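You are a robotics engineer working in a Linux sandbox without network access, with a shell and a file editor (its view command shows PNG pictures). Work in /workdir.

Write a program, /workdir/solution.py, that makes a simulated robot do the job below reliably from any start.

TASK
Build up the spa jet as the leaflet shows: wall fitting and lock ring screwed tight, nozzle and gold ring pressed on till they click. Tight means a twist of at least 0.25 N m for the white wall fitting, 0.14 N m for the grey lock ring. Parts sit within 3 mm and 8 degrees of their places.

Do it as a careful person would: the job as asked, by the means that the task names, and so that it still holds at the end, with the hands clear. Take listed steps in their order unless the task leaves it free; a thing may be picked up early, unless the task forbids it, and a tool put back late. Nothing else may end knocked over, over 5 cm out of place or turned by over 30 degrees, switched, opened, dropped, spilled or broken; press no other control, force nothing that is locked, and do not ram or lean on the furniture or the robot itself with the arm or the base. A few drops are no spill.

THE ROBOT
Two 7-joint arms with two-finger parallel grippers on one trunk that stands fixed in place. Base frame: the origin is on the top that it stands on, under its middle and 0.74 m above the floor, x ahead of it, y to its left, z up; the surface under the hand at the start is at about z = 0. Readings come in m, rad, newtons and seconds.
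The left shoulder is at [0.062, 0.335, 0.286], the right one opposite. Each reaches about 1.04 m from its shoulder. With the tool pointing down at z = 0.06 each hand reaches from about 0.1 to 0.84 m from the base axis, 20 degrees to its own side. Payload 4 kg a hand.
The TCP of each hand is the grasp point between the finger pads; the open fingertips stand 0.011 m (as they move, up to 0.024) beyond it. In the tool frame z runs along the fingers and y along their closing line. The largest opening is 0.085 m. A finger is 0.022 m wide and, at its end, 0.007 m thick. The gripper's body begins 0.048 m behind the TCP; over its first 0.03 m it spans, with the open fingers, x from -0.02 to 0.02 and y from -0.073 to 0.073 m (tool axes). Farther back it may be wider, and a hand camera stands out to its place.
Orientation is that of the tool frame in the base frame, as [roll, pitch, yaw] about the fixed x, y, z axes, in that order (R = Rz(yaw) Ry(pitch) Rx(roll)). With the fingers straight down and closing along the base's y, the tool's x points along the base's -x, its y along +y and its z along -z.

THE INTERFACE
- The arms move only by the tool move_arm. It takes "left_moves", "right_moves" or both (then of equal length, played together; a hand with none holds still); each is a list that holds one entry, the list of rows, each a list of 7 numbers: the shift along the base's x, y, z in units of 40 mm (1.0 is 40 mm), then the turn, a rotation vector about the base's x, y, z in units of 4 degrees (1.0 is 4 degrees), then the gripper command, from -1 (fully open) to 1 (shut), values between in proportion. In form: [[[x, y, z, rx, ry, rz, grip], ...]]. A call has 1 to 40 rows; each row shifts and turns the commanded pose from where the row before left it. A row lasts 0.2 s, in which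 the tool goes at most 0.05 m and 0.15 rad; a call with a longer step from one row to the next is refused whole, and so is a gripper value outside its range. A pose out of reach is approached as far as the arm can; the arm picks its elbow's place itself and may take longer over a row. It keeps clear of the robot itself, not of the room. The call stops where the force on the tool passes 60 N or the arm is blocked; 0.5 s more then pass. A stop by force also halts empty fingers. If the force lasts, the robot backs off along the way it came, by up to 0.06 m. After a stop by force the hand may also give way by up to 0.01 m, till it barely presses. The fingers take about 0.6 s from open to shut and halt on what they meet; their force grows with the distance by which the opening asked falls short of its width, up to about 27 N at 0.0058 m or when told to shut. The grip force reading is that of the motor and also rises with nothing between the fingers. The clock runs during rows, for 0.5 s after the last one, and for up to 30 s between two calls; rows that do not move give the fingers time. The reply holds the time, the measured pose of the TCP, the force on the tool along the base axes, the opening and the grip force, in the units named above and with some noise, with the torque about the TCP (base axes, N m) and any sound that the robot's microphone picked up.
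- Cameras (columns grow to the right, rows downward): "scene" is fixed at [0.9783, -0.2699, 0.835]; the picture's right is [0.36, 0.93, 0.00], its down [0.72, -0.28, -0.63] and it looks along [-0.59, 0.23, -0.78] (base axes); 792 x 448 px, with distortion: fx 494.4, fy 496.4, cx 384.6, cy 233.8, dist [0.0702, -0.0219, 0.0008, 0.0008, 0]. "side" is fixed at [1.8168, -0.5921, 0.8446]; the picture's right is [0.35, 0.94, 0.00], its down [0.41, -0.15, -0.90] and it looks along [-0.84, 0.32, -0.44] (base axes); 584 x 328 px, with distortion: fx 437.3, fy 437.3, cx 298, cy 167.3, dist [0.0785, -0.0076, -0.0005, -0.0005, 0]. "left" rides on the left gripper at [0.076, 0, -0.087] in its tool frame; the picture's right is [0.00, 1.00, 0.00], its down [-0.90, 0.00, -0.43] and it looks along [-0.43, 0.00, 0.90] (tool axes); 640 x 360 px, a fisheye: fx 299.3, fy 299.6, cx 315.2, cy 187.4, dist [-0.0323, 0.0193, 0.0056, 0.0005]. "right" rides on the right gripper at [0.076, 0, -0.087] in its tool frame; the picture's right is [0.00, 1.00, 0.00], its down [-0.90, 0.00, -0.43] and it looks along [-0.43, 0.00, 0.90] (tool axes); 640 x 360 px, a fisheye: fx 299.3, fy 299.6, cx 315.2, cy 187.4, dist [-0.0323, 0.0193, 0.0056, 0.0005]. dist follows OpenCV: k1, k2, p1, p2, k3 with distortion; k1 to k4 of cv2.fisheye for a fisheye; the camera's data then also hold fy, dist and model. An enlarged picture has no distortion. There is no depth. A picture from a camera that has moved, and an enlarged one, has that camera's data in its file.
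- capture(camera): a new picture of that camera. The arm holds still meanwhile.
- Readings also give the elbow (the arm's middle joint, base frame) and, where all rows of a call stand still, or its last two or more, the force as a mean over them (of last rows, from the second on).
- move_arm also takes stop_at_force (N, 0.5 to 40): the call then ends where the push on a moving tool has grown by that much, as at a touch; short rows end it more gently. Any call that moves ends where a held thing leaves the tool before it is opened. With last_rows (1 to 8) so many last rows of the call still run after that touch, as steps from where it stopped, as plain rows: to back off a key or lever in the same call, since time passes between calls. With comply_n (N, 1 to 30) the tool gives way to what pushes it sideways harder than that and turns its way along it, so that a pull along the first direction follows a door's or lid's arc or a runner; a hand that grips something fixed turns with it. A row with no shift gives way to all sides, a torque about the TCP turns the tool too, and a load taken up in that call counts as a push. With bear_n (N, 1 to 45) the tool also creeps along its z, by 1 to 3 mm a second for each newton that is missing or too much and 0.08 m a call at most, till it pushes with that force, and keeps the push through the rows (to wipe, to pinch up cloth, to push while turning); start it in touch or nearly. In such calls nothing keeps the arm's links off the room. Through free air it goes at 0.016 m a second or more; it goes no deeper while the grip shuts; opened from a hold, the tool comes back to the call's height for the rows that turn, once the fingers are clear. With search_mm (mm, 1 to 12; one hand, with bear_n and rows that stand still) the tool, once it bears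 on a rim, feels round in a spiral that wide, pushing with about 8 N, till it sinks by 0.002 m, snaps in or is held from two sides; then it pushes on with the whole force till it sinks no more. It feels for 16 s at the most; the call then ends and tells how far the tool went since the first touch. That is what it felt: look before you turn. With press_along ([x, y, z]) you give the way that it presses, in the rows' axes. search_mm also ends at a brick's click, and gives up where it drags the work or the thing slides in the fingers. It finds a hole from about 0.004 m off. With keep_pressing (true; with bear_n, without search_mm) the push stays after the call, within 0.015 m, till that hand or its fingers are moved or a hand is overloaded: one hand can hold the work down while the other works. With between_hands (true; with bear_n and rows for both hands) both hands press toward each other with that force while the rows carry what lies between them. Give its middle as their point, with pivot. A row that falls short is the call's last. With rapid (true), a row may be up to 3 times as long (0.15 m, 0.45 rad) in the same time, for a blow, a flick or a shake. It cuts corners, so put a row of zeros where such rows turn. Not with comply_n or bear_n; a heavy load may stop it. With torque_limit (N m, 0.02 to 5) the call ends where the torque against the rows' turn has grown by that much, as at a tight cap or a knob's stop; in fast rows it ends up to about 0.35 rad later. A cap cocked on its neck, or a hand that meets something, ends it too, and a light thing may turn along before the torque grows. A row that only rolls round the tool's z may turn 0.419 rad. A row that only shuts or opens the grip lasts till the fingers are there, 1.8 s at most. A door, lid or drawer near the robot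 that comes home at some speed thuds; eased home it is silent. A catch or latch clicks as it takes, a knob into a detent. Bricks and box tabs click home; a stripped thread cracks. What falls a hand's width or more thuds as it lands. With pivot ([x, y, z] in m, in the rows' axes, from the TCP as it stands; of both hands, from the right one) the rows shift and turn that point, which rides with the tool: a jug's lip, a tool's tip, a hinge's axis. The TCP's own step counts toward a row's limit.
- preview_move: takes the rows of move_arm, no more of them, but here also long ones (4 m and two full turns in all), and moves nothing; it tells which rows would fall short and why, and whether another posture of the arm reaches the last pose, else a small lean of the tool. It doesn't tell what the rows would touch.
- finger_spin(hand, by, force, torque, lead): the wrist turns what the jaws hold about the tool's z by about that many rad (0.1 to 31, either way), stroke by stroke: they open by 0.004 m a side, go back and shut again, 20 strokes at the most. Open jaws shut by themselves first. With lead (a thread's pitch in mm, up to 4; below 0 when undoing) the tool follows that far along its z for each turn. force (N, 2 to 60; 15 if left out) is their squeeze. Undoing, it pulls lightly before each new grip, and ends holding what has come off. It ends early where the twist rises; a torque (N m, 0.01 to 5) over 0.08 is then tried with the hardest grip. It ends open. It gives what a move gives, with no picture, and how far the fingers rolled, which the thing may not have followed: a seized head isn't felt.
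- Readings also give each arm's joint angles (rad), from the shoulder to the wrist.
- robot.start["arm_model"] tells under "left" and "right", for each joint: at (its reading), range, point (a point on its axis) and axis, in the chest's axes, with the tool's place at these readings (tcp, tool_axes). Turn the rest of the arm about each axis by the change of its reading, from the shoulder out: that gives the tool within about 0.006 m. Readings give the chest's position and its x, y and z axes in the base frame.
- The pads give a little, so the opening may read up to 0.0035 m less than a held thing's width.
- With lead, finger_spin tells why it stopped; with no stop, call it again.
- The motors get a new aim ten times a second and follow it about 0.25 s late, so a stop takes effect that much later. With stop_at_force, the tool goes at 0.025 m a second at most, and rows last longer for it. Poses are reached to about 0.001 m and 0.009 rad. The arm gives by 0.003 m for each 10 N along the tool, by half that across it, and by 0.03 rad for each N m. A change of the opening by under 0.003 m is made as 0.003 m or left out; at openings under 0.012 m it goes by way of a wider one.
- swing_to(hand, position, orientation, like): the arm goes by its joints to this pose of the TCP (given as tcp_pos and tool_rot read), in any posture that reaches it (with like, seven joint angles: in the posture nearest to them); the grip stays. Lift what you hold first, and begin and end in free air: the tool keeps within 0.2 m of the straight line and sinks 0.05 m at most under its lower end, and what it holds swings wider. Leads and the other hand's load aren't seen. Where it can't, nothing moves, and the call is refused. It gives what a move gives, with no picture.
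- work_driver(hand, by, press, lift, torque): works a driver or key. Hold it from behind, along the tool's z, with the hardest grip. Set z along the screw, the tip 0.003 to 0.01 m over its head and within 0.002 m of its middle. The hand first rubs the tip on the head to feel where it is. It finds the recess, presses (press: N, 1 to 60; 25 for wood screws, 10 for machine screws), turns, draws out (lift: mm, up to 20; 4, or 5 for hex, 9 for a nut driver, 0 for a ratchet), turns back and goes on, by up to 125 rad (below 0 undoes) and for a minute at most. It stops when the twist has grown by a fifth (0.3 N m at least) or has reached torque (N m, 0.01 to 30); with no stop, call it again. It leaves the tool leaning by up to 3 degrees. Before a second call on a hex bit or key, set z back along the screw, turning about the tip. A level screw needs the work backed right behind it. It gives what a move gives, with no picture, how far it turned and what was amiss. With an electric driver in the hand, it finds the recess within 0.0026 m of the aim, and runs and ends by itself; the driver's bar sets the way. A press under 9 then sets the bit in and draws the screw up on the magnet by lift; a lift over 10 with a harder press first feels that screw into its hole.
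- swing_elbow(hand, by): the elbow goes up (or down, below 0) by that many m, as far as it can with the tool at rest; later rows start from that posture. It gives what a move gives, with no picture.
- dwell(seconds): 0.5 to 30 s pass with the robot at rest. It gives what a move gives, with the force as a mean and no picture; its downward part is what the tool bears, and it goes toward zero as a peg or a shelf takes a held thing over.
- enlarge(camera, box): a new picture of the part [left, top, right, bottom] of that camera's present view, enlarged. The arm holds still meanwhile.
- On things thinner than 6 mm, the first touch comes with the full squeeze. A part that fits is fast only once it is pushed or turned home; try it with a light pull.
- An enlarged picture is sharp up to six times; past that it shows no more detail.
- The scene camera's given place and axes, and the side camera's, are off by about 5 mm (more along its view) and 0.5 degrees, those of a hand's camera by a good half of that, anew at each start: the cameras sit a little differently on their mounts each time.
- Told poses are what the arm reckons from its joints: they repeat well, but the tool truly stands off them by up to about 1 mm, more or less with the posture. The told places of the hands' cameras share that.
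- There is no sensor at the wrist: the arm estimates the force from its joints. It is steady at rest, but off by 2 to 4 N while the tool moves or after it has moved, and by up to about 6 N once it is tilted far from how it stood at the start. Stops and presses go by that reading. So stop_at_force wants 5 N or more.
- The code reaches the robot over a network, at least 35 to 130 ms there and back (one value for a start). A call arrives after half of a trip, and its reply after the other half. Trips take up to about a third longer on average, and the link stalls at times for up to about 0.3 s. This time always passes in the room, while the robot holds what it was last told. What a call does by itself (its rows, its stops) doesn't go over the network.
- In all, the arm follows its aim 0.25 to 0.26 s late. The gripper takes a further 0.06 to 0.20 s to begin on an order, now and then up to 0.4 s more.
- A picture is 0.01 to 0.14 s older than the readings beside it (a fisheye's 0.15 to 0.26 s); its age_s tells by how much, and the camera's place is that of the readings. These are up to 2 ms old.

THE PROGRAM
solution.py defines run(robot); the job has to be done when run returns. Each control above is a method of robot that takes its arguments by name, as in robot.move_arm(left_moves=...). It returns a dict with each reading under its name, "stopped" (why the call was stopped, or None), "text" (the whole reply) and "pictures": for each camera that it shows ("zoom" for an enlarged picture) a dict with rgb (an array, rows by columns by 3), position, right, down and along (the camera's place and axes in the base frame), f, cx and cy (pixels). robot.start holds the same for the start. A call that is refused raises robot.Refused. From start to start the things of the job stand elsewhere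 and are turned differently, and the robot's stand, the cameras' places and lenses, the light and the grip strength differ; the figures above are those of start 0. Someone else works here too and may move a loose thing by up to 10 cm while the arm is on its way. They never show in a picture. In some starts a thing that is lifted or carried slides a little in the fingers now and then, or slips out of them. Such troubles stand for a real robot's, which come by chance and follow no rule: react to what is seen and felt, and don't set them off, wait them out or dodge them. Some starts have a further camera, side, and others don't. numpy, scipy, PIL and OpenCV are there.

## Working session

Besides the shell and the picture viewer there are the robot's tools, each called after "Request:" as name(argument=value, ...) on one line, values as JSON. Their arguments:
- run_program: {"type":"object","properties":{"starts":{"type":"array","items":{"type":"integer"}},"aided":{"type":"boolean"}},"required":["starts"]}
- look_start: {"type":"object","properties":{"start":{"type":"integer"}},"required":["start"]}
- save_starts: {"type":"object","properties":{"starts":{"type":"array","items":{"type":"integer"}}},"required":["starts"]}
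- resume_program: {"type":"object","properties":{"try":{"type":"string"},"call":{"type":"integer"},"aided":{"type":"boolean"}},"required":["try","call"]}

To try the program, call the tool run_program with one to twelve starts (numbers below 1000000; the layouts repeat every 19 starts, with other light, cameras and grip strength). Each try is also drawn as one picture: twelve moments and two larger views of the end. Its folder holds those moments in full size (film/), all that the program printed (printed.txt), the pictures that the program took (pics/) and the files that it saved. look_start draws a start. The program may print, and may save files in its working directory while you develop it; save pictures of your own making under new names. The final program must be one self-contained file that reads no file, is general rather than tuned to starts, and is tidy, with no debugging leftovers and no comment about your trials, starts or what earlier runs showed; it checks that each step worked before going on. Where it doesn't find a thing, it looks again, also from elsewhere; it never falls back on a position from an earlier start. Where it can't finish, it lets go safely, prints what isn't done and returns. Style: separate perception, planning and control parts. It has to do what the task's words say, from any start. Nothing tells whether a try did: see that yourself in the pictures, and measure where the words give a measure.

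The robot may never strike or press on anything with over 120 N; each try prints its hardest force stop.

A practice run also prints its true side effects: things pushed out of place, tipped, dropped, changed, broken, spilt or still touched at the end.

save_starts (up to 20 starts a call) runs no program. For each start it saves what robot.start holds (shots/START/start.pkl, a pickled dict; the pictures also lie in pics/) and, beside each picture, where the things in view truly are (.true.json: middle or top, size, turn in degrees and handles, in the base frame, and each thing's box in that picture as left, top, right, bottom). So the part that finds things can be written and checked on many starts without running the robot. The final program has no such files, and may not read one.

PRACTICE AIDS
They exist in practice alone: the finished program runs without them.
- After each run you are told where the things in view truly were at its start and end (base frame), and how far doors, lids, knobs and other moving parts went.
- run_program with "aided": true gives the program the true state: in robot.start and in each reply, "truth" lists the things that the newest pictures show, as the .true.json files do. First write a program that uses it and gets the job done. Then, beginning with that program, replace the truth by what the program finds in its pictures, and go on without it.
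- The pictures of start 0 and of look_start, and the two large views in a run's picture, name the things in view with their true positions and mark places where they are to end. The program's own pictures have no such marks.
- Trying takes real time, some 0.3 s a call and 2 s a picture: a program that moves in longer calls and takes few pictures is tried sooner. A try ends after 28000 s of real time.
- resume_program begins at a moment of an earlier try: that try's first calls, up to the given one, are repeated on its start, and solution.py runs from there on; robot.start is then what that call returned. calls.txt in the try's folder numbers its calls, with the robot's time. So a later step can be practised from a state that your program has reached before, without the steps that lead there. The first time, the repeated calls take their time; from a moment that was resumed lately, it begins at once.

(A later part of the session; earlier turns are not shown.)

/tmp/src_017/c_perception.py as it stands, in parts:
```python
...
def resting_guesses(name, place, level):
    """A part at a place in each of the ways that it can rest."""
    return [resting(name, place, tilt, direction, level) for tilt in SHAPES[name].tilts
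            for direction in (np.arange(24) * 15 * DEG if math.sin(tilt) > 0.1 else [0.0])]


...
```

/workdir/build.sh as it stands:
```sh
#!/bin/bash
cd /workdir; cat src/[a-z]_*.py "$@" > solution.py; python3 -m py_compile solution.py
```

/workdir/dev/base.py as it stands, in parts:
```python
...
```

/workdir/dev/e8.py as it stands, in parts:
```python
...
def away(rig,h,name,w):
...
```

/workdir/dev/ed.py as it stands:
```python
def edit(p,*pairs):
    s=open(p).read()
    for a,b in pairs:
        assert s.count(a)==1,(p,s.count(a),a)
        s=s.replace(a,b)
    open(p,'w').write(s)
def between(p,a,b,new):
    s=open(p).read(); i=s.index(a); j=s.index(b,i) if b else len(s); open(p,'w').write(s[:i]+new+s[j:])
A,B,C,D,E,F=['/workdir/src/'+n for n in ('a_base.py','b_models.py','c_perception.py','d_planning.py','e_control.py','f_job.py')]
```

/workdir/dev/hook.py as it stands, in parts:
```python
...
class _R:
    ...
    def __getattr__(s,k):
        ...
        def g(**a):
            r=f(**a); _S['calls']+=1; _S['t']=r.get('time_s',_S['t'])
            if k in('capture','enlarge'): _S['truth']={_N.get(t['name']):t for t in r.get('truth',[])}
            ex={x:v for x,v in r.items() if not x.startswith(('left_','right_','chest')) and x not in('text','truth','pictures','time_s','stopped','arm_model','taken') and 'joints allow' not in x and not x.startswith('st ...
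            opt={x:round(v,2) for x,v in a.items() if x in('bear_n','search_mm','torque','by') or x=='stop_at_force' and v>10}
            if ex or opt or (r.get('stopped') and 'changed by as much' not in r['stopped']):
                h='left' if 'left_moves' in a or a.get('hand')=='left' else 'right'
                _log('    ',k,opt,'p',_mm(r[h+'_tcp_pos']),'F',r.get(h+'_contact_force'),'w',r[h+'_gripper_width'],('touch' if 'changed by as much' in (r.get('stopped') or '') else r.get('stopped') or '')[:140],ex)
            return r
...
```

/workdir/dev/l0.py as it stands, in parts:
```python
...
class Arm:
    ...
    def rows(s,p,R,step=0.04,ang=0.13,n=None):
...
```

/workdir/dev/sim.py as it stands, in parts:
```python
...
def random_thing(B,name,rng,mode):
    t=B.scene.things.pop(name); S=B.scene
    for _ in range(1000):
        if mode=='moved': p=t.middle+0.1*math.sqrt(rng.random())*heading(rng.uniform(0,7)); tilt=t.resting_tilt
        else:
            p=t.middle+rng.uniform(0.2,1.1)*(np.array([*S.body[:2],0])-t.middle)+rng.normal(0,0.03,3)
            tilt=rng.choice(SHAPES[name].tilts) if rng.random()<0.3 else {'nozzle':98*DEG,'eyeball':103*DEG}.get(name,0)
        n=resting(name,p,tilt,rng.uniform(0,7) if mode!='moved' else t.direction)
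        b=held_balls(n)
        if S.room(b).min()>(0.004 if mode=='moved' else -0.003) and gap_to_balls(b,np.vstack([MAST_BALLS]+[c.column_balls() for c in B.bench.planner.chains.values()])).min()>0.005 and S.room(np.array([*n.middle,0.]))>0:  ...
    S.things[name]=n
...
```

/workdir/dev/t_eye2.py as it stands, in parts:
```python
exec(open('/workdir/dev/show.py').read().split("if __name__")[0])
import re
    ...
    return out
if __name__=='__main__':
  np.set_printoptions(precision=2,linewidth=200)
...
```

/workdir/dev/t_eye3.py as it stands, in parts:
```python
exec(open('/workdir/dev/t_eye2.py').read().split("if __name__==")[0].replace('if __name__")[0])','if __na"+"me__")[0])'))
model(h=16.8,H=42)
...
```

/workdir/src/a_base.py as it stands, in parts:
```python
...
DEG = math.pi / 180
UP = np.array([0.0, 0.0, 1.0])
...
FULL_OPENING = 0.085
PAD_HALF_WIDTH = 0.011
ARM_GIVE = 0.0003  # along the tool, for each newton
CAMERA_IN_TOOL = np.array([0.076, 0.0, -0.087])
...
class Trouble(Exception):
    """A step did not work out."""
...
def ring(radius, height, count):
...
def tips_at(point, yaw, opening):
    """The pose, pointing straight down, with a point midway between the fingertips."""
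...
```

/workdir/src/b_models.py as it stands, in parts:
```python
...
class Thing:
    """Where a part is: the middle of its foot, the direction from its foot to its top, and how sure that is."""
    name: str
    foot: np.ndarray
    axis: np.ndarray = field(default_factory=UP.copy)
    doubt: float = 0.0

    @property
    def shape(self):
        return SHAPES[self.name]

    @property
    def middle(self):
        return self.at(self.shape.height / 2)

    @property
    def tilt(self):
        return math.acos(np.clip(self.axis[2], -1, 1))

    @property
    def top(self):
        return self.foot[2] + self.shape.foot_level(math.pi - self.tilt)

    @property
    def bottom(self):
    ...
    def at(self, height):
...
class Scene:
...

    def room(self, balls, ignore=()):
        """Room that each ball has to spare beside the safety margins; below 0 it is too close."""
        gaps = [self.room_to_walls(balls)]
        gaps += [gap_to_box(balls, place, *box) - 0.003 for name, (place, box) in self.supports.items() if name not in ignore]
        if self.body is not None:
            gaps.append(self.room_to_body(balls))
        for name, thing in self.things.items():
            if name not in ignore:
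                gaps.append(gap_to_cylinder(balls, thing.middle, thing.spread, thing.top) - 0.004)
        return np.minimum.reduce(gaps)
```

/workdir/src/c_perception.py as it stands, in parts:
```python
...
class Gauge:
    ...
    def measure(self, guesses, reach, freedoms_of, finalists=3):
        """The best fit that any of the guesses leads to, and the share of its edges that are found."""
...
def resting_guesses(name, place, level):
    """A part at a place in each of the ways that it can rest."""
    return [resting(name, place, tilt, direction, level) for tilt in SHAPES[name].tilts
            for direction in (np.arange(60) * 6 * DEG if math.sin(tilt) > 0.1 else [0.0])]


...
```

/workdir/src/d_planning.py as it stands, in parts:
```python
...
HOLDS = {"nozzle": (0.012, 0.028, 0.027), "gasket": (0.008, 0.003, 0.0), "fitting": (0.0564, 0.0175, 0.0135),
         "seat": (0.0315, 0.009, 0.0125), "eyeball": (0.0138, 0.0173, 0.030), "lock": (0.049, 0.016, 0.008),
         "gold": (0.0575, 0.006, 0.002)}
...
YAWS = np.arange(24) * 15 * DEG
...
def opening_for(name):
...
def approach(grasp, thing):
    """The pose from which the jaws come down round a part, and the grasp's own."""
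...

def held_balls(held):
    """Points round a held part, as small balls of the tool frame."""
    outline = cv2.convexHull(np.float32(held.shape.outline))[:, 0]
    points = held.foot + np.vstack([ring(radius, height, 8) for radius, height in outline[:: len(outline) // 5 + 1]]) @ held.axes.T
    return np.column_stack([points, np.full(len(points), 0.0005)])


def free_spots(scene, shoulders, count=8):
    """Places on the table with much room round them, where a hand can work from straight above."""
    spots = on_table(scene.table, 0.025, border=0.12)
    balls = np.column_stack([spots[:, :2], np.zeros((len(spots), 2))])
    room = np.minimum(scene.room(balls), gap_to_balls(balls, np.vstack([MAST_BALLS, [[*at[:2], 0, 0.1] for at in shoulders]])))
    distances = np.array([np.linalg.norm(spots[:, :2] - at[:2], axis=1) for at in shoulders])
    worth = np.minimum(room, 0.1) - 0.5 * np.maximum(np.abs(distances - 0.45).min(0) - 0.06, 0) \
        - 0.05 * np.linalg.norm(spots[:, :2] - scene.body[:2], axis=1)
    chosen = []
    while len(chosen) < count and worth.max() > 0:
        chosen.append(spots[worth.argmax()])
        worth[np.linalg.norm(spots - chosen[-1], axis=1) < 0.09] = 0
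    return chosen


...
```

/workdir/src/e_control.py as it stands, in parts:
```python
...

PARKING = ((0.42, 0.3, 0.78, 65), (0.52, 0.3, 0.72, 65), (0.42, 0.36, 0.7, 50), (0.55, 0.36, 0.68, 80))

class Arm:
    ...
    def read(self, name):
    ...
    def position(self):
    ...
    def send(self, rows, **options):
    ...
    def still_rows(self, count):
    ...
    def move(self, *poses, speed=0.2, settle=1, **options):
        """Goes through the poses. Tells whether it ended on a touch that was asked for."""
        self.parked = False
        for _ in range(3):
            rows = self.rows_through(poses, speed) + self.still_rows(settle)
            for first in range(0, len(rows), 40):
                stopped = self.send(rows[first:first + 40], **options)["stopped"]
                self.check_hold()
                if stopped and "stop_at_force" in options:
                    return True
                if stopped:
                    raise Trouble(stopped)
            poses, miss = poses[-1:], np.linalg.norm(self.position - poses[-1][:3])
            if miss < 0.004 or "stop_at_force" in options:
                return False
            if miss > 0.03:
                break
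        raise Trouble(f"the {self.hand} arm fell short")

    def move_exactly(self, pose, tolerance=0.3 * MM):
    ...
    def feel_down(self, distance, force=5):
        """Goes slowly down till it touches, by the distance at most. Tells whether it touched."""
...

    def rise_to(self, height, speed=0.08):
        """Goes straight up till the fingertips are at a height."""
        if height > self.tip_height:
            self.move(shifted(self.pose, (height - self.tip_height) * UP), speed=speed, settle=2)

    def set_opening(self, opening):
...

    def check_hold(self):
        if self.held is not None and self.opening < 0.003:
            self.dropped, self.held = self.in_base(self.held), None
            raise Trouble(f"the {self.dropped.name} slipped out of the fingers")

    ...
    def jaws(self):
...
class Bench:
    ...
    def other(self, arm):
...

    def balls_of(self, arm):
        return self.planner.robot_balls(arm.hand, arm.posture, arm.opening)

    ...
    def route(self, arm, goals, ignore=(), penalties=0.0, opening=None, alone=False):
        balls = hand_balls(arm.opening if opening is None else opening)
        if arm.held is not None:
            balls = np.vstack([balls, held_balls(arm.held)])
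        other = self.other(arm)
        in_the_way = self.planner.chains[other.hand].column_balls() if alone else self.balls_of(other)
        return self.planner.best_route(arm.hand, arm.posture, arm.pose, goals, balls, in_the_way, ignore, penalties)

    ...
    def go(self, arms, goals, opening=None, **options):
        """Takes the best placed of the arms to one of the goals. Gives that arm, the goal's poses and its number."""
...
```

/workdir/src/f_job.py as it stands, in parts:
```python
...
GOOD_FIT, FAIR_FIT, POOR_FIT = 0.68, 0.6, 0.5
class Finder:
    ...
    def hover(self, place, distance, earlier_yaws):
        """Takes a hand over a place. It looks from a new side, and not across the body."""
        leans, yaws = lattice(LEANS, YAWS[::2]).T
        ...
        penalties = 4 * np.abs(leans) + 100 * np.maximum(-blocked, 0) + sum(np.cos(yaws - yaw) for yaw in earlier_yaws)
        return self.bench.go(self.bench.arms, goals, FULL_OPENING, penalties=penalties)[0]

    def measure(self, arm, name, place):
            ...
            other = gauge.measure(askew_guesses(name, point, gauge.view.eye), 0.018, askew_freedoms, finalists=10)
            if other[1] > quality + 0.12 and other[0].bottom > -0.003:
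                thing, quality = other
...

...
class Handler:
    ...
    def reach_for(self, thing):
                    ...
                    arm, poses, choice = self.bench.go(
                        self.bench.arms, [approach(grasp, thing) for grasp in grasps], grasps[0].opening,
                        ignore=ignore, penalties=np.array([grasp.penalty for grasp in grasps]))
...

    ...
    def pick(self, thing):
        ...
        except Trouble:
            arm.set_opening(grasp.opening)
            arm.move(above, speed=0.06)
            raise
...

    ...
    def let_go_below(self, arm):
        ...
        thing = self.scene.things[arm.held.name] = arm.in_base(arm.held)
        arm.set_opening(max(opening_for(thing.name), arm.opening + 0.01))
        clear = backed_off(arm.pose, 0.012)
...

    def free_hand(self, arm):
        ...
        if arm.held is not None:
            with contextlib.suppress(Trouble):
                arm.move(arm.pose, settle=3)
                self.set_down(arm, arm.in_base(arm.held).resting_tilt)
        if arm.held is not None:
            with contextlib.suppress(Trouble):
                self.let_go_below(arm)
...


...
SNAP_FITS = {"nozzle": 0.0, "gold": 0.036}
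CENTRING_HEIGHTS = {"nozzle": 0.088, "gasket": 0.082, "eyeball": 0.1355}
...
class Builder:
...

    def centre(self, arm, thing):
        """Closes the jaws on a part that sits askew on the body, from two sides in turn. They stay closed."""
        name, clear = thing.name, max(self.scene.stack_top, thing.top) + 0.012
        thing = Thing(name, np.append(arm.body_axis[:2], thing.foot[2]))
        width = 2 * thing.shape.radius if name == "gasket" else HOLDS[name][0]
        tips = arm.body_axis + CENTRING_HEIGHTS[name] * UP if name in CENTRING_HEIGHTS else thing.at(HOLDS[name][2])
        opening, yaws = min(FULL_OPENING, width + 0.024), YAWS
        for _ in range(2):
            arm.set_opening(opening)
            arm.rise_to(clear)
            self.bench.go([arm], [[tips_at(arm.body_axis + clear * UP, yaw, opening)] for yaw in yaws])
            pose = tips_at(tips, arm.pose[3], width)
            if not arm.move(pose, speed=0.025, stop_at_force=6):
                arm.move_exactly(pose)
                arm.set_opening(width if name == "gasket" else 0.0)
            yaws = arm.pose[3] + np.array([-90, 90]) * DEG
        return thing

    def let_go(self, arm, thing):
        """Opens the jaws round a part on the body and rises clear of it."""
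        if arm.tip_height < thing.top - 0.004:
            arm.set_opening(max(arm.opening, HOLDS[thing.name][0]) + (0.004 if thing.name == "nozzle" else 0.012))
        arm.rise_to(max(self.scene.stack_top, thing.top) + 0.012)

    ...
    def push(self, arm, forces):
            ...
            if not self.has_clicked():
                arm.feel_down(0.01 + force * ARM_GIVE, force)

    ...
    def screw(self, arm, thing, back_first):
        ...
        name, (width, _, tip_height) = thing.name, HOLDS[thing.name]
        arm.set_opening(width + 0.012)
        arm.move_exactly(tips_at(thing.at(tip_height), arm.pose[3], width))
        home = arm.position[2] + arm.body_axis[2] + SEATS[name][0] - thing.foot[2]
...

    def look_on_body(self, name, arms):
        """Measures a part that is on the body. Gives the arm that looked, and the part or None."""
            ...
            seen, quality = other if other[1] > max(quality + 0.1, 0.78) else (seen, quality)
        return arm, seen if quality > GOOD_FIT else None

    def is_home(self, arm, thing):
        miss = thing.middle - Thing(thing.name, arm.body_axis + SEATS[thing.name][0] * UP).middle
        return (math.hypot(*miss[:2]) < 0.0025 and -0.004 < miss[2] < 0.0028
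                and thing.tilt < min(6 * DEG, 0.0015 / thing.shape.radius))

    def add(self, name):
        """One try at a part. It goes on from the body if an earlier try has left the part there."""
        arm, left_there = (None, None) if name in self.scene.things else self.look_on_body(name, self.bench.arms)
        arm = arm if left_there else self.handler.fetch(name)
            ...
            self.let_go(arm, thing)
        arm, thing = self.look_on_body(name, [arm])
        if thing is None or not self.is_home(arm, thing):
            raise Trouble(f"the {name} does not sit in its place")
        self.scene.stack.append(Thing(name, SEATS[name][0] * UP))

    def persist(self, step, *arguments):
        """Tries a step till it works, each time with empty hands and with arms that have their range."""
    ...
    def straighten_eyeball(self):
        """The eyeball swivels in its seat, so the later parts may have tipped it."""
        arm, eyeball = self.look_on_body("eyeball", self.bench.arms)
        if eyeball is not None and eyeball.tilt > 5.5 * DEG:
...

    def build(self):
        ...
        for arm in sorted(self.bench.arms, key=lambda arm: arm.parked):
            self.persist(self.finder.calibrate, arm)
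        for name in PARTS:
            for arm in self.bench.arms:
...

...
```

View /workdir/v/a.png

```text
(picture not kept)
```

```bash
cd /workdir && cat > /tmp/p2.py <<'EOF'
exec(open('/workdir/dev/ed.py').read())
edit(C,("(np.arange(24) * 15 * DEG if math.sin(tilt) > 0.1 else [0.0])","(np.arange(60) * 6 * DEG if math.sin(tilt) > 0.1 else [0.0])"))
EOF
python3 /tmp/p2.py; cat > dev/t_eye4.py <<'EOF'
exec(open('/workdir/dev/t_eye2.py').read().split("if __name__==")[0].replace('if __name__")[0])','if __na"+"me__")[0])'))
import time
for fin in (3,6):
  t0=time.time(); out=[]
  for g,t in lying:
    f,q=g.measure(resting_guesses('eyeball',t.middle+np.array([0.003,-0.004,0]),0),0.014,resting_freedoms,fin)
    out.append(f"{q:.2f}/{f.tilt/DEG:.0f}")
  print(fin,out,round((time.time()-t0)/8,2))
EOF
python3 dev/t_eye4.py; grep -h -E "measure|choose" runs/02[69]_start*/log.txt | grep -E "gasket" | awk '{print}' | grep -v "tilt[0-4]\.[0-9] " | cut -c1-150 | head -30
```

```text
3 ['0.89/103', '0.89/102', '0.84/104', '0.89/104', '0.88/103', '0.89/103', '0.84/102', '0.89/103'] 0.65
6 ['0.89/103', '0.89/102', '0.84/104', '0.89/104', '0.88/103', '0.89/103', '0.85/102', '0.89/103'] 0.63
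 159.3 #94    measure g23/24 gasket foot[165.8 -47.7 8.8] tilt6.2 err[-1.1 -1.5 -1.7] ttilt6 q0.93
 165.0 #97    choose1 g24/25 gasket foot[500.0 -17.9 107.7] tilt5.4 err[-0.8 -0.7 -0.9] ttilt5 q0.88 moved [0.7 0.3 0.6]
 206.3 #128    measure g30/34 gasket foot[340.9 -54.9 84.7] tilt7.9 err[0.2 -0.1 -0.9] ttilt8 q0.90
 209.2 #130    measure g31/36 gasket foot[340.8 -55.1 84.7] tilt7.9 err[0.1 -0.3 -0.8] ttilt8 q0.90
 232.3 #146    measure g32/38 gasket foot[327.6 -53.2 85.4] tilt6.6 err[-0.7 0.7 -0.1] ttilt6 q0.93
 235.2 #148    measure g33/40 gasket foot[328.1 -54.2 85.5] tilt6.7 err[-0.1 -0.3 -0.0] ttilt6 q0.92
 327.6 #206    measure g38/50 gasket foot[259.4 560.2 45.0] tilt41.3 err[-43.5 624.8 7.9] ttilt71 q0.22
 348.1 #212    measure g39/52 gasket foot[254.2 291.9 50.7] tilt75.6 err[-45.3 357.9 12.3] ttilt71 q0.79
 357.4 #215    measure g40/53 gasket foot[244.7 286.8 49.6] tilt75.7 err[-54.9 352.8 11.3] ttilt71 q0.28
 363.0 #221    measure g41/56 gasket foot[299.4 268.1 73.0] tilt71.4 err[-5.0 334.2 34.8] ttilt71 q0.57
 374.8 #226    measure g42/60 gasket foot[245.9 139.0 54.7] tilt72.5 err[-53.7 205.0 16.4] ttilt71 q0.59
 401.9 #239    measure g43/62 gasket foot[603.6 447.3 67.9] tilt74.3 err[299.9 515.0 29.5] ttilt71 q0.23
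 431.7 #246    measure g44/64 gasket foot[352.6 -256.4 28.3] tilt33.8 err[49.3 -189.8 -8.6] ttilt71 q0.37
 446.5 #253    measure g45/68 gasket foot[420.8 -123.1 70.9] tilt72.5 err[116.4 -57.1 32.7] ttilt71 q0.49
 469.2 #260    measure g46/70 gasket foot[718.7 382.0 38.3] tilt58.4 err[416.8 445.9 0.6] ttilt71 q0.23
 504.8 #275    measure g47/72 gasket foot[338.5 -268.7 54.0] tilt74.2 err[34.4 -203.9 15.7] ttilt71 q0.36
 515.3 #278    measure g48/74 gasket foot[366.2 -286.3 67.5] tilt72.8 err[64.9 -222.6 29.3] ttilt71 q0.35
 520.8 #281    measure g49/76 gasket foot[366.3 -280.3 65.4] tilt57.0 err[64.4 -216.4 27.7] ttilt71 q0.34
 525.5 #284    measure g50/78 gasket foot[393.5 -237.8 53.1] tilt74.1 err[90.9 -169.4 14.8] ttilt71 q0.39
 537.3 #289    measure g51/80 gasket foot[331.8 -264.0 66.6] tilt60.1 err[27.9 -198.9 28.9] ttilt71 q0.36
 542.9 #292    measure g52/82 gasket foot[308.3 -251.9 52.7] tilt75.1 err[7.5 -188.0 14.3] ttilt71 q0.37
 550.1 #297    measure g53/84 gasket foot[327.0 -263.6 40.8] tilt75.3 err[23.9 -199.7 2.4] ttilt71 q0.33
 560.7 #300    measure g54/86 gasket foot[348.7 -312.4 52.4] tilt73.6 err[47.9 -244.4 14.1] ttilt71 q0.34
 566.3 #303    measure g55/88 gasket foot[353.4 -313.7 53.3] tilt73.9 err[53.1 -245.9 15.0] ttilt71 q0.33
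 608.5 #319    measure g56/90 gasket foot[350.1 -247.3 59.6] tilt41.0 err[49.6 -181.9 22.5] ttilt71 q0.31
 622.7 #326    measure g57/94 gasket foot[423.3 11.6 65.7] tilt58.5 err[119.2 77.3 28.0] ttilt71 q0.47
 630.5 #331    measure g58/98 gasket foot[406.9 147.2 25.0] tilt72.8 err[102.6 213.2 -13.3] ttilt71 q0.76
 636.8 #334    measure g59/99 gasket foot[410.6 141.2 23.2] tilt72.0 err[106.2 207.2 -15.0] ttilt71 q0.48
 640.3 #338    measure g60/103 gasket foot[425.6 141.4 55.7] tilt71.2 err[121.2 207.4 17.5] ttilt71 q0.47
 649.3 #341    measure g61/107 gasket foot[385.8 143.0 36.9] tilt60.5 err[86.0 209.0 -0.9] ttilt71 q0.78
```

```bash
cd /workdir && grep -h -o -i "[^.]*left the[^{]*" runs/02[69]*/log.txt runs/03*/log.txt 2>/dev/null | sort | uniq -c | cut -c1-260 | head; grep -h "hardest" runs/029_start5/log.txt | head -1 | cut -c1-400; grep -h -E "stop_at_force" runs/029_start1[1345]/log.txt | cut -c1-160 | head -20
```

```text
      1 0 #134   !! move Trouble stopped in row 2 (right hand): the held thing left the tool; the commanded pose is now the measured one
      1 0 stopped in row 1 (right hand): the held thing left the tool; the commanded pose is now the measured one 
      1 0 stopped in row 13 (left hand): the held thing left the tool; the commanded pose is now the measured one 
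      1 0 stopped in row 13 (right hand): the held thing left the tool; the commanded pose is now the measured one 
      2 0 stopped in row 2 (right hand): the held thing left the tool; the commanded pose is now the measured one 
      1 0 stopped in row 8 (left hand): the held thing left the tool; the commanded pose is now the measured one 
      1 0 stopped in row 9 (right hand): the held thing left the tool; the commanded pose is now the measured one 
      1 0272 stopped in row 6 (right hand): the held thing left the tool; the commanded pose is now the measured one 
      1 0331 stopped in row 1 (right hand): the held thing left the tool; the commanded pose is now the measured one 
      1 0359 stopped in row 3 (left hand): the held thing left the tool; the commanded pose is now the measured one 
 148.6 #85      swing_to {} p [598.6 130.9 798.8] F [1.4, 0.0, 0.0] w 0.0 stopped (left hand): the arm was blocked (upper arm on something outside); the commanded pose is now the measured one {'the left upper arm leant on something, up to 60 N': '', 'hardest press of base, trunk or arm so far': '54 N', 'stops so far': 1}
 142.4 #74      move_arm {'stop_at_force': 24} p [598.7 -15.0 108.8] F [-5.0, -2.2, 18.8] w 0.0112  {'heard': 'snap'}
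 550.0 #260      move_arm {'stop_at_force': 32} p [599.9 -16.5 154.7] F [-1.8, 2.8, 21.9] w 0.0347  {'heard': 'snap'}
 164.8 #99      move_arm {'stop_at_force': 24} p [334.7 -50.5 105.4] F [-0.7, -0.9, 2.9] w 0.0116 touch {'heard': 'snap'}
 136.4 #78      move_arm {'stop_at_force': 24} p [600.9 -16.4 105.5] F [-3.8, 2.6, 19.3] w 0.0124  {'heard': 'snap'}
 637.9 #311      move_arm {'stop_at_force': 32} p [601.1 -16.3 154.6] F [-5.2, -2.9, 23.1] w 0.0344  {'heard': 'snap'}
 230.4 #121      move_arm {'stop_at_force': 24} p [332.9 -50.5 106.0] F [-1.3, 0.9, -0.1] w 0.0124 touch {'heard': 'snap'}
 651.3 #289      move_arm {'stop_at_force': 32} p [334.5 -51.2 154.9] F [-2.0, 5.1, 30.5] w 0.0353  {'heard': 'snap'}
```

```bash
cd /workdir && cat > /tmp/p3.py <<'EOF'
exec(open('/workdir/dev/ed.py').read())
edit(A,("ARM_GIVE = 0.0003  # along the tool, for each newton","ARM_GIVE = 0.0007  # along the tool, for each newton"))
edit(E,
("""                stopped = self.send(rows[first:first + 40], **options)["stopped"]
                self.check_hold()
""","""                stopped = self.send(rows[first:first + 40], **options)["stopped"]
                if stopped and "left the tool" in stopped:
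                    self.send(self.still_rows(2))
                    self.check_hold()
                    break
                self.check_hold()
"""),
("""    def rise_to(self, height, speed=0.08):""",'''    def push_down(self, force):
        """Pushes on what is just under the tool with up to a force, and takes the strain off again."""
        depth = 0.008 + force * ARM_GIVE
        aim = self.position[2] - depth
        if not self.feel_down(depth, force):
            self.send([[0, 0, (self.position[2] - aim) / 0.04, 0, 0, 0, self.grip]])

    def rise_to(self, height, speed=0.08):'''),
("""    def check_hold(self):""",'''    def ease_jaws(self, first, last):
        """Goes from one opening to another in small steps, so that the pads don't flick a light part away."""
        for opening in np.linspace(first, last, int(abs(last - first) / JAW_STEP) + 1)[1:]:
            self.set_opening(opening)

    def release(self, opening):
        """Takes the squeeze off bit by bit, and opens the jaws."""
        if self.grip == 1 and self.opening > 0.003:
            self.ease_jaws(self.opening - 0.0076, min(opening, self.opening + 0.0054))
        self.set_opening(opening)

    def check_hold(self):'''),
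("PARKING = ((","JAW_STEP = 0.0032\nPARKING = (("),
("""    def balls_of(self, arm):""",'''    @property
    def calibrated(self):
        return [arm for arm in self.arms if arm.body_axis is not None]

    def balls_of(self, arm):'''),
)
edit(B,("""    @property
    def axes(self):
        across""","""    @property
    def balls(self):
        \"\"\"Points round it, as small balls.\"\"\"
        outline = cv2.convexHull(np.float32(self.shape.outline))[:, 0]
        points = np.vstack([ring(radius, height, 8) for radius, height in outline[:: len(outline) // 5 + 1]])
        return np.column_stack([self.foot + points @ self.axes.T, np.full(len(points), 0.0005)])

    @property
    def axes(self):
        across"""),
("""    def room(self, balls, ignore=()):""",'''    def props_up(self, thing):
        """Whether a part could stay as it is: only one that leans on something can be askew or off the table."""
        room = self.room(thing.balls, [thing.name]).min()
        lies = thing.bottom < 0.003 and abs(thing.tilt - thing.resting_tilt) < 12 * DEG
        return thing.bottom > -0.003 and room > -0.016 and (lies or room < 0.003)

    def room(self, balls, ignore=()):'''))
between(D,"def held_balls(held):","def free_spots","")
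edit(E,("held_balls(arm.held)","arm.held.balls"))
edit(F,
("if other[1] > quality + 0.12 and other[0].bottom > -0.003:","if other[1] > quality + 0.12 and self.scene.props_up(other[0]):"),
("return self.bench.go(self.bench.arms, goals, FULL_OPENING, penalties=penalties)[0]","return self.bench.go(self.bench.calibrated, goals, FULL_OPENING, penalties=penalties)[0]"),
("self.bench.arms, [approach(grasp, thing)","self.bench.calibrated, [approach(grasp, thing)"),
("""            arm.set_opening(grasp.opening)
            arm.move(above""","""            arm.release(grasp.opening)
            arm.move(above"""),
("arm.set_opening(max(opening_for(thing.name), arm.opening + 0.01))","arm.release(max(opening_for(thing.name), arm.opening + 0.01))"),
("""        if arm.tip_height < thing.top - 0.004:
            arm.set_opening(max(arm.opening, HOLDS[thing.name][0]) + (0.004 if thing.name == "nozzle" else 0.012))
""","""        arm.release(max(arm.opening, HOLDS[thing.name][0]) + (0.004 if thing.name == "nozzle" else 0.012))
"""),
("arm.feel_down(0.01 + force * ARM_GIVE, force)","arm.push_down(force)"),
("""        arm.set_opening(width + 0.012)
        arm.move_exactly(tips_at""","""        arm.release(width + 0.012)
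        arm.move_exactly(tips_at"""),
("return arm, seen if quality > GOOD_FIT else None","return arm, seen if quality > GOOD_FIT and seen.middle[2] > thing.middle[2] - 0.004 else None"),
("""        return (math.hypot(*miss[:2]) < 0.0025 and -0.004 < miss[2] < 0.0028
                and thing.tilt < min(6 * DEG, 0.0015 / thing.shape.radius))""",
"""        return math.hypot(*miss[:2]) < 0.0025 and miss[2] < 0.0028 and thing.tilt < min(6 * DEG, 0.0015 / thing.shape.radius)"""),
("self.look_on_body(name, self.bench.arms)","self.look_on_body(name, self.bench.calibrated)"),
('self.look_on_body("eyeball", self.bench.arms)','self.look_on_body("eyeball", self.bench.calibrated)'),
("""        arm, thing = self.look_on_body(name, [arm])
        if thing is None or not self.is_home(arm, thing):
            raise Trouble(f"the {name} does not sit in its place")
""","""        if name not in SNAP_FITS:
            arm, thing = self.look_on_body(name, [arm])
            if thing is None or not self.is_home(arm, thing):
                raise Trouble(f"the {name} does not sit in its place")
"""),
("""            self.persist(self.finder.calibrate, arm)
""","""            with contextlib.suppress(Trouble):
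                self.persist(self.finder.calibrate, arm)
        if not self.bench.calibrated:
            raise Trouble("neither hand can measure the jet body")
"""),
)
between(F,"    def centre(self, arm, thing):","    def let_go(self",'''    def centre(self, arm, thing):
        """Closes the jaws on a part that sits askew on the body: the way that it is off, then across. They stay closed."""
        name, clear = thing.name, max(self.scene.stack_top, thing.top) + 0.012
        off = thing.at(HOLDS[name][2]) - arm.body_axis
        thing = Thing(name, np.append(arm.body_axis[:2], thing.foot[2]))
        width = 2 * thing.shape.radius if name == "gasket" else HOLDS[name][0]
        tips = arm.body_axis + CENTRING_HEIGHTS[name] * UP if name in CENTRING_HEIGHTS else thing.at(HOLDS[name][2])
        opening, closing_line = min(FULL_OPENING, width + 0.024), math.atan2(off[1], off[0])
        for _ in range(2):
            arm.release(opening)
            arm.rise_to(clear)
            self.bench.go([arm], [[tips_at(arm.body_axis + clear * UP, yaw, opening)] for yaw in YAWS],
                          penalties=6 * np.abs(np.cos(YAWS - closing_line)))
            pose = tips_at(tips, arm.pose[3], width)
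            if not arm.move(pose, speed=0.025, stop_at_force=6):
                arm.move_exactly(pose)
                arm.ease_jaws(opening, width)
                if name != "gasket":
                    arm.set_opening(0.0)
            closing_line = arm.pose[3]
        return thing

''')
EOF
python3 /tmp/p3.py && sed -i 's/held_balls(n)/n.balls/' dev/sim.py && sed -i "s/and 'joints allow' not in x/and 'joints allow' not in x and not x.startswith(('hardest','stops so'))/" dev/hook.py && ./build.sh dev/hook.py && grep -n "held_balls" -r src dev | head; python3 dev/sim.py plain 0 2
```

```text
0 9s gold:r-15 ->0.44,-0.18 r0
1 14s gasket:r-15 ->0.47,-0.30 r0 gold:l30 ->0.47,-0.30 r0
plain bad 0 of 14
```

Request:
run_program(starts=[12,13,5,16,17,18], aided=true)

```text
start 12: the program ran to its end; ended at 26 s after 12 calls; force stops 0; side effects: none; picture: runs/034_start12/film.png
truly, at the start (base frame, m): black gasket middle [0.167, -0.046, 0.011], turned -28.0 degrees; red ball seat middle [0.798, -0.011, 0.009], turned -94.0 degrees; silver eyeball middle [0.362, -0.124, 0.021], turned -141.0 degrees; blue nozzle middle [0.198, -0.23, 0.009], turned -58.0 degrees; white wall fitting middle [0.217, 0.095, 0.018], turned -106.0 degrees; grey lock ring middle [0.72, -0.084, 0.015], turned -158.0 degrees; gold face ring middle [0.618, 0.075, 0.009], turned -73.0 degrees; spa jet leaflet middle [0.532, 0.286, 0.133], turned 12.0 degrees; jet parts block middle [0.31, -0.016, 0.008], turned 0.0 degrees
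truly, at the end (base frame, m): black gasket middle [0.167, -0.046, 0.011], turned -28.0 degrees; red ball seat middle [0.798, -0.011, 0.009], turned -94.0 degrees; silver eyeball middle [0.362, -0.124, 0.021], turned -141.0 degrees; blue nozzle middle [0.198, -0.23, 0.009], turned -58.0 degrees; white wall fitting middle [0.217, 0.095, 0.018], turned -106.0 degrees; grey lock ring middle [0.72, -0.084, 0.015], turned -158.0 degrees; gold face ring middle [0.618, 0.075, 0.009], turned -73.0 degrees
Setback: the right hand can't measure the jet body
Setback: the right hand can't measure the jet body
Setback: the right hand can't measure the jet body
Setback: the right hand can't measure the jet body
Setback: the right hand can't measure the jet body
Setback: the right hand can't measure the jet body
Setback: the right hand can't measure the jet body
Setback: the right hand can't measure the jet body
Setback: the left hand can't measure the jet body
Setback: the left hand can't measure the jet body
Setback: the left hand can't measure the jet body
Setback: the left hand can't measure the jet body
Setback: the left hand can't measure the jet body
Setback: the left hand can't measure the jet body
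Setback: the left hand can't measure the jet body
Setback: the left hand can't measure the jet body
Giving up: neither hand can measure the jet body
Not done: nozzle, gasket, fitting, seat, eyeball, lock, gold

start 13: the program ran to its end; ended at 628 s after 306 calls; force stops 0; side effects: none; picture: runs/034_start13/film.png
truly, at the start (base frame, m): black gasket middle [0.248, 0.278, 0.011], turned -91.0 degrees; red ball seat middle [0.375, -0.39, 0.009], turned -44.0 degrees; silver eyeball middle [0.214, 0.08, 0.021], turned 15.0 degrees; blue nozzle middle [0.441, -0.09, 0.009], turned 139.0 degrees; white wall fitting middle [0.465, 0.229, 0.018], turned -148.0 degrees; grey lock ring middle [0.363, -0.264, 0.015], turned -6.0 degrees; gold face ring middle [0.253, -0.214, 0.009], turned -117.0 degrees; spa jet leaflet middle [0.619, -0.053, 0.133], turned -91.0 degrees; gasket rest middle [0.248, 0.278, 0.004], turned -91.0 degrees; jet parts block middle [0.334, 0.14, 0.008], turned -90.0 degrees
truly, at the end (base frame, m): black gasket middle [0.335, -0.05, 0.087], turned -100.0 degrees; red ball seat middle [0.334, -0.05, 0.104], turned -44.0 degrees; silver eyeball middle [0.334, -0.05, 0.122], turned 14.0 degrees; blue nozzle middle [0.334, -0.05, 0.072], turned -112.0 degrees; white wall fitting middle [0.334, -0.05, 0.092], turned -152.0 degrees; grey lock ring middle [0.334, -0.05, 0.112], turned -1.0 degrees; gold face ring middle [0.334, -0.05, 0.124], turned -118.0 degrees
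The spa jet is built up.

start 5: the program ran to its end; ended at 764 s after 414 calls; force stops 0; side effects: none; picture: runs/034_start5/film.png
truly, at the start (base frame, m): black gasket middle [0.27, 0.037, 0.011], turned -17.0 degrees; red ball seat middle [0.657, -0.133, 0.009], turned 99.0 degrees; silver eyeball middle [0.423, -0.136, 0.021], turned -21.0 degrees; blue nozzle middle [0.529, 0.064, 0.009], turned 8.0 degrees; white wall fitting middle [0.281, 0.14, 0.018], turned 102.0 degrees; grey lock ring middle [0.787, -0.061, 0.015], turned -165.0 degrees; gold face ring middle [0.927, -0.148, 0.009], turned 70.0 degrees; jet parts block middle [0.41, -0.016, 0.008], turned 0.0 degrees; gasket rest middle [0.27, 0.037, 0.004], turned -17.0 degrees; spa jet leaflet middle [0.73, 0.218, 0.133], turned -8.0 degrees
truly, at the end (base frame, m): black gasket middle [0.6, -0.016, 0.087], turned -18.0 degrees; red ball seat middle [0.6, -0.016, 0.104], turned 102.0 degrees; silver eyeball middle [0.6, -0.016, 0.122], turned -53.0 degrees; blue nozzle middle [0.601, -0.016, 0.072], turned -97.0 degrees; white wall fitting middle [0.6, -0.016, 0.091], turned 91.0 degrees; grey lock ring middle [0.6, -0.016, 0.112], turned -113.0 degrees; gold face ring middle [0.6, -0.016, 0.124], turned -16.0 degrees
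Setback: the fitting has been moved
Setback: the eyeball slipped out of the fingers
The spa jet is built up.

start 16: the program ran to its end; ended at 692 s after 351 calls; force stops 0; side effects: none; picture: runs/034_start16/film.png
truly, at the start (base frame, m): black gasket middle [0.28, -0.003, 0.011], turned -5.0 degrees; red ball seat middle [0.978, 0.06, 0.009], turned 103.0 degrees; silver eyeball middle [0.299, -0.178, 0.021], turned 68.0 degrees; blue nozzle middle [0.623, 0.071, 0.009], turned -107.0 degrees; white wall fitting middle [0.568, -0.191, 0.018], turned 1.0 degrees; grey lock ring middle [0.51, 0.077, 0.015], turned 45.0 degrees; gold face ring middle [0.906, 0.044, 0.009], turned 164.0 degrees; spa jet leaflet middle [0.611, 0.239, 0.133], turned 2.0 degrees; jet parts block middle [0.41, -0.016, 0.008], turned 0.0 degrees; gasket rest middle [0.28, -0.003, 0.004], turned -5.0 degrees
truly, at the end (base frame, m): black gasket middle [0.601, -0.016, 0.087], turned -3.0 degrees; red ball seat middle [0.6, -0.016, 0.104], turned 102.0 degrees; silver eyeball middle [0.6, -0.016, 0.122], turned 66.0 degrees; blue nozzle middle [0.6, -0.016, 0.072], turned -69.0 degrees; white wall fitting middle [0.6, -0.016, 0.091], turned -6.0 degrees; grey lock ring middle [0.6, -0.016, 0.112], turned 46.0 degrees; gold face ring middle [0.6, -0.016, 0.124], turned -92.0 degrees
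The spa jet is built up.

start 17: the program ran to its end; ended at 782 s after 412 calls; force stops 0; side effects: none; picture: runs/034_start17/film.png
truly, at the start (base frame, m): black gasket middle [0.121, -0.051, 0.011], turned -10.0 degrees; red ball seat middle [0.704, 0.08, 0.009], turned 99.0 degrees; silver eyeball middle [0.46, 0.108, 0.021], turned -116.0 degrees; blue nozzle middle [0.127, 0.045, 0.009], turned -11.0 degrees; white wall fitting middle [0.41, -0.142, 0.018], turned -82.0 degrees; grey lock ring middle [0.761, -0.141, 0.015], turned -68.0 degrees; gold face ring middle [0.528, -0.221, 0.009], turned -155.0 degrees; spa jet leaflet middle [0.541, 0.265, 0.133], turned 1.0 degrees; jet parts block middle [0.26, -0.016, 0.008], turned 0.0 degrees
truly, at the end (base frame, m): black gasket middle [0.45, -0.016, 0.087], turned -17.0 degrees; red ball seat middle [0.45, -0.016, 0.104], turned 97.0 degrees; silver eyeball middle [0.45, -0.016, 0.122], turned -116.0 degrees; blue nozzle middle [0.45, -0.016, 0.072], turned -170.0 degrees; white wall fitting middle [0.45, -0.016, 0.091], turned -90.0 degrees; grey lock ring middle [0.45, -0.016, 0.112], turned -130.0 degrees; gold face ring middle [0.45, -0.016, 0.124], turned -159.0 degrees
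Setback: the nozzle slipped out of the fingers
Setback: the nozzle has been moved
Setback: the nozzle has been moved
Setback: the nozzle has been moved
The spa jet is built up.

start 18: the program ran to its end; ended at 695 s after 313 calls; force stops 0; side effects: none; picture: runs/034_start18/film.png
truly, at the start (base frame, m): black gasket middle [0.204, 0.366, 0.011], turned -108.0 degrees; red ball seat middle [0.042, -0.148, 0.009], turned -141.0 degrees; silver eyeball middle [0.316, 0.318, 0.021], turned 78.0 degrees; blue nozzle middle [0.314, -0.051, 0.009], turned -31.0 degrees; white wall fitting middle [0.059, 0.121, 0.018], turned 58.0 degrees; grey lock ring middle [0.287, -0.118, 0.015], turned 102.0 degrees; gold face ring middle [0.204, -0.363, 0.009], turned 169.0 degrees; spa jet leaflet middle [0.514, -0.044, 0.133], turned -100.0 degrees; jet parts block middle [0.234, 0.24, 0.008], turned -90.0 degrees; gasket rest middle [0.204, 0.366, 0.004], turned -108.0 degrees
truly, at the end (base frame, m): black gasket middle [0.234, 0.05, 0.087], turned -109.0 degrees; red ball seat middle [0.234, 0.05, 0.104], turned -33.0 degrees; silver eyeball middle [0.234, 0.05, 0.122], turned 76.0 degrees; blue nozzle middle [0.234, 0.051, 0.072], turned 68.0 degrees; white wall fitting middle [0.234, 0.05, 0.092], turned 41.0 degrees; grey lock ring middle [0.234, 0.05, 0.112], turned 107.0 degrees; gold face ring middle [0.234, 0.05, 0.124], turned -163.0 degrees
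The spa jet is built up.
```

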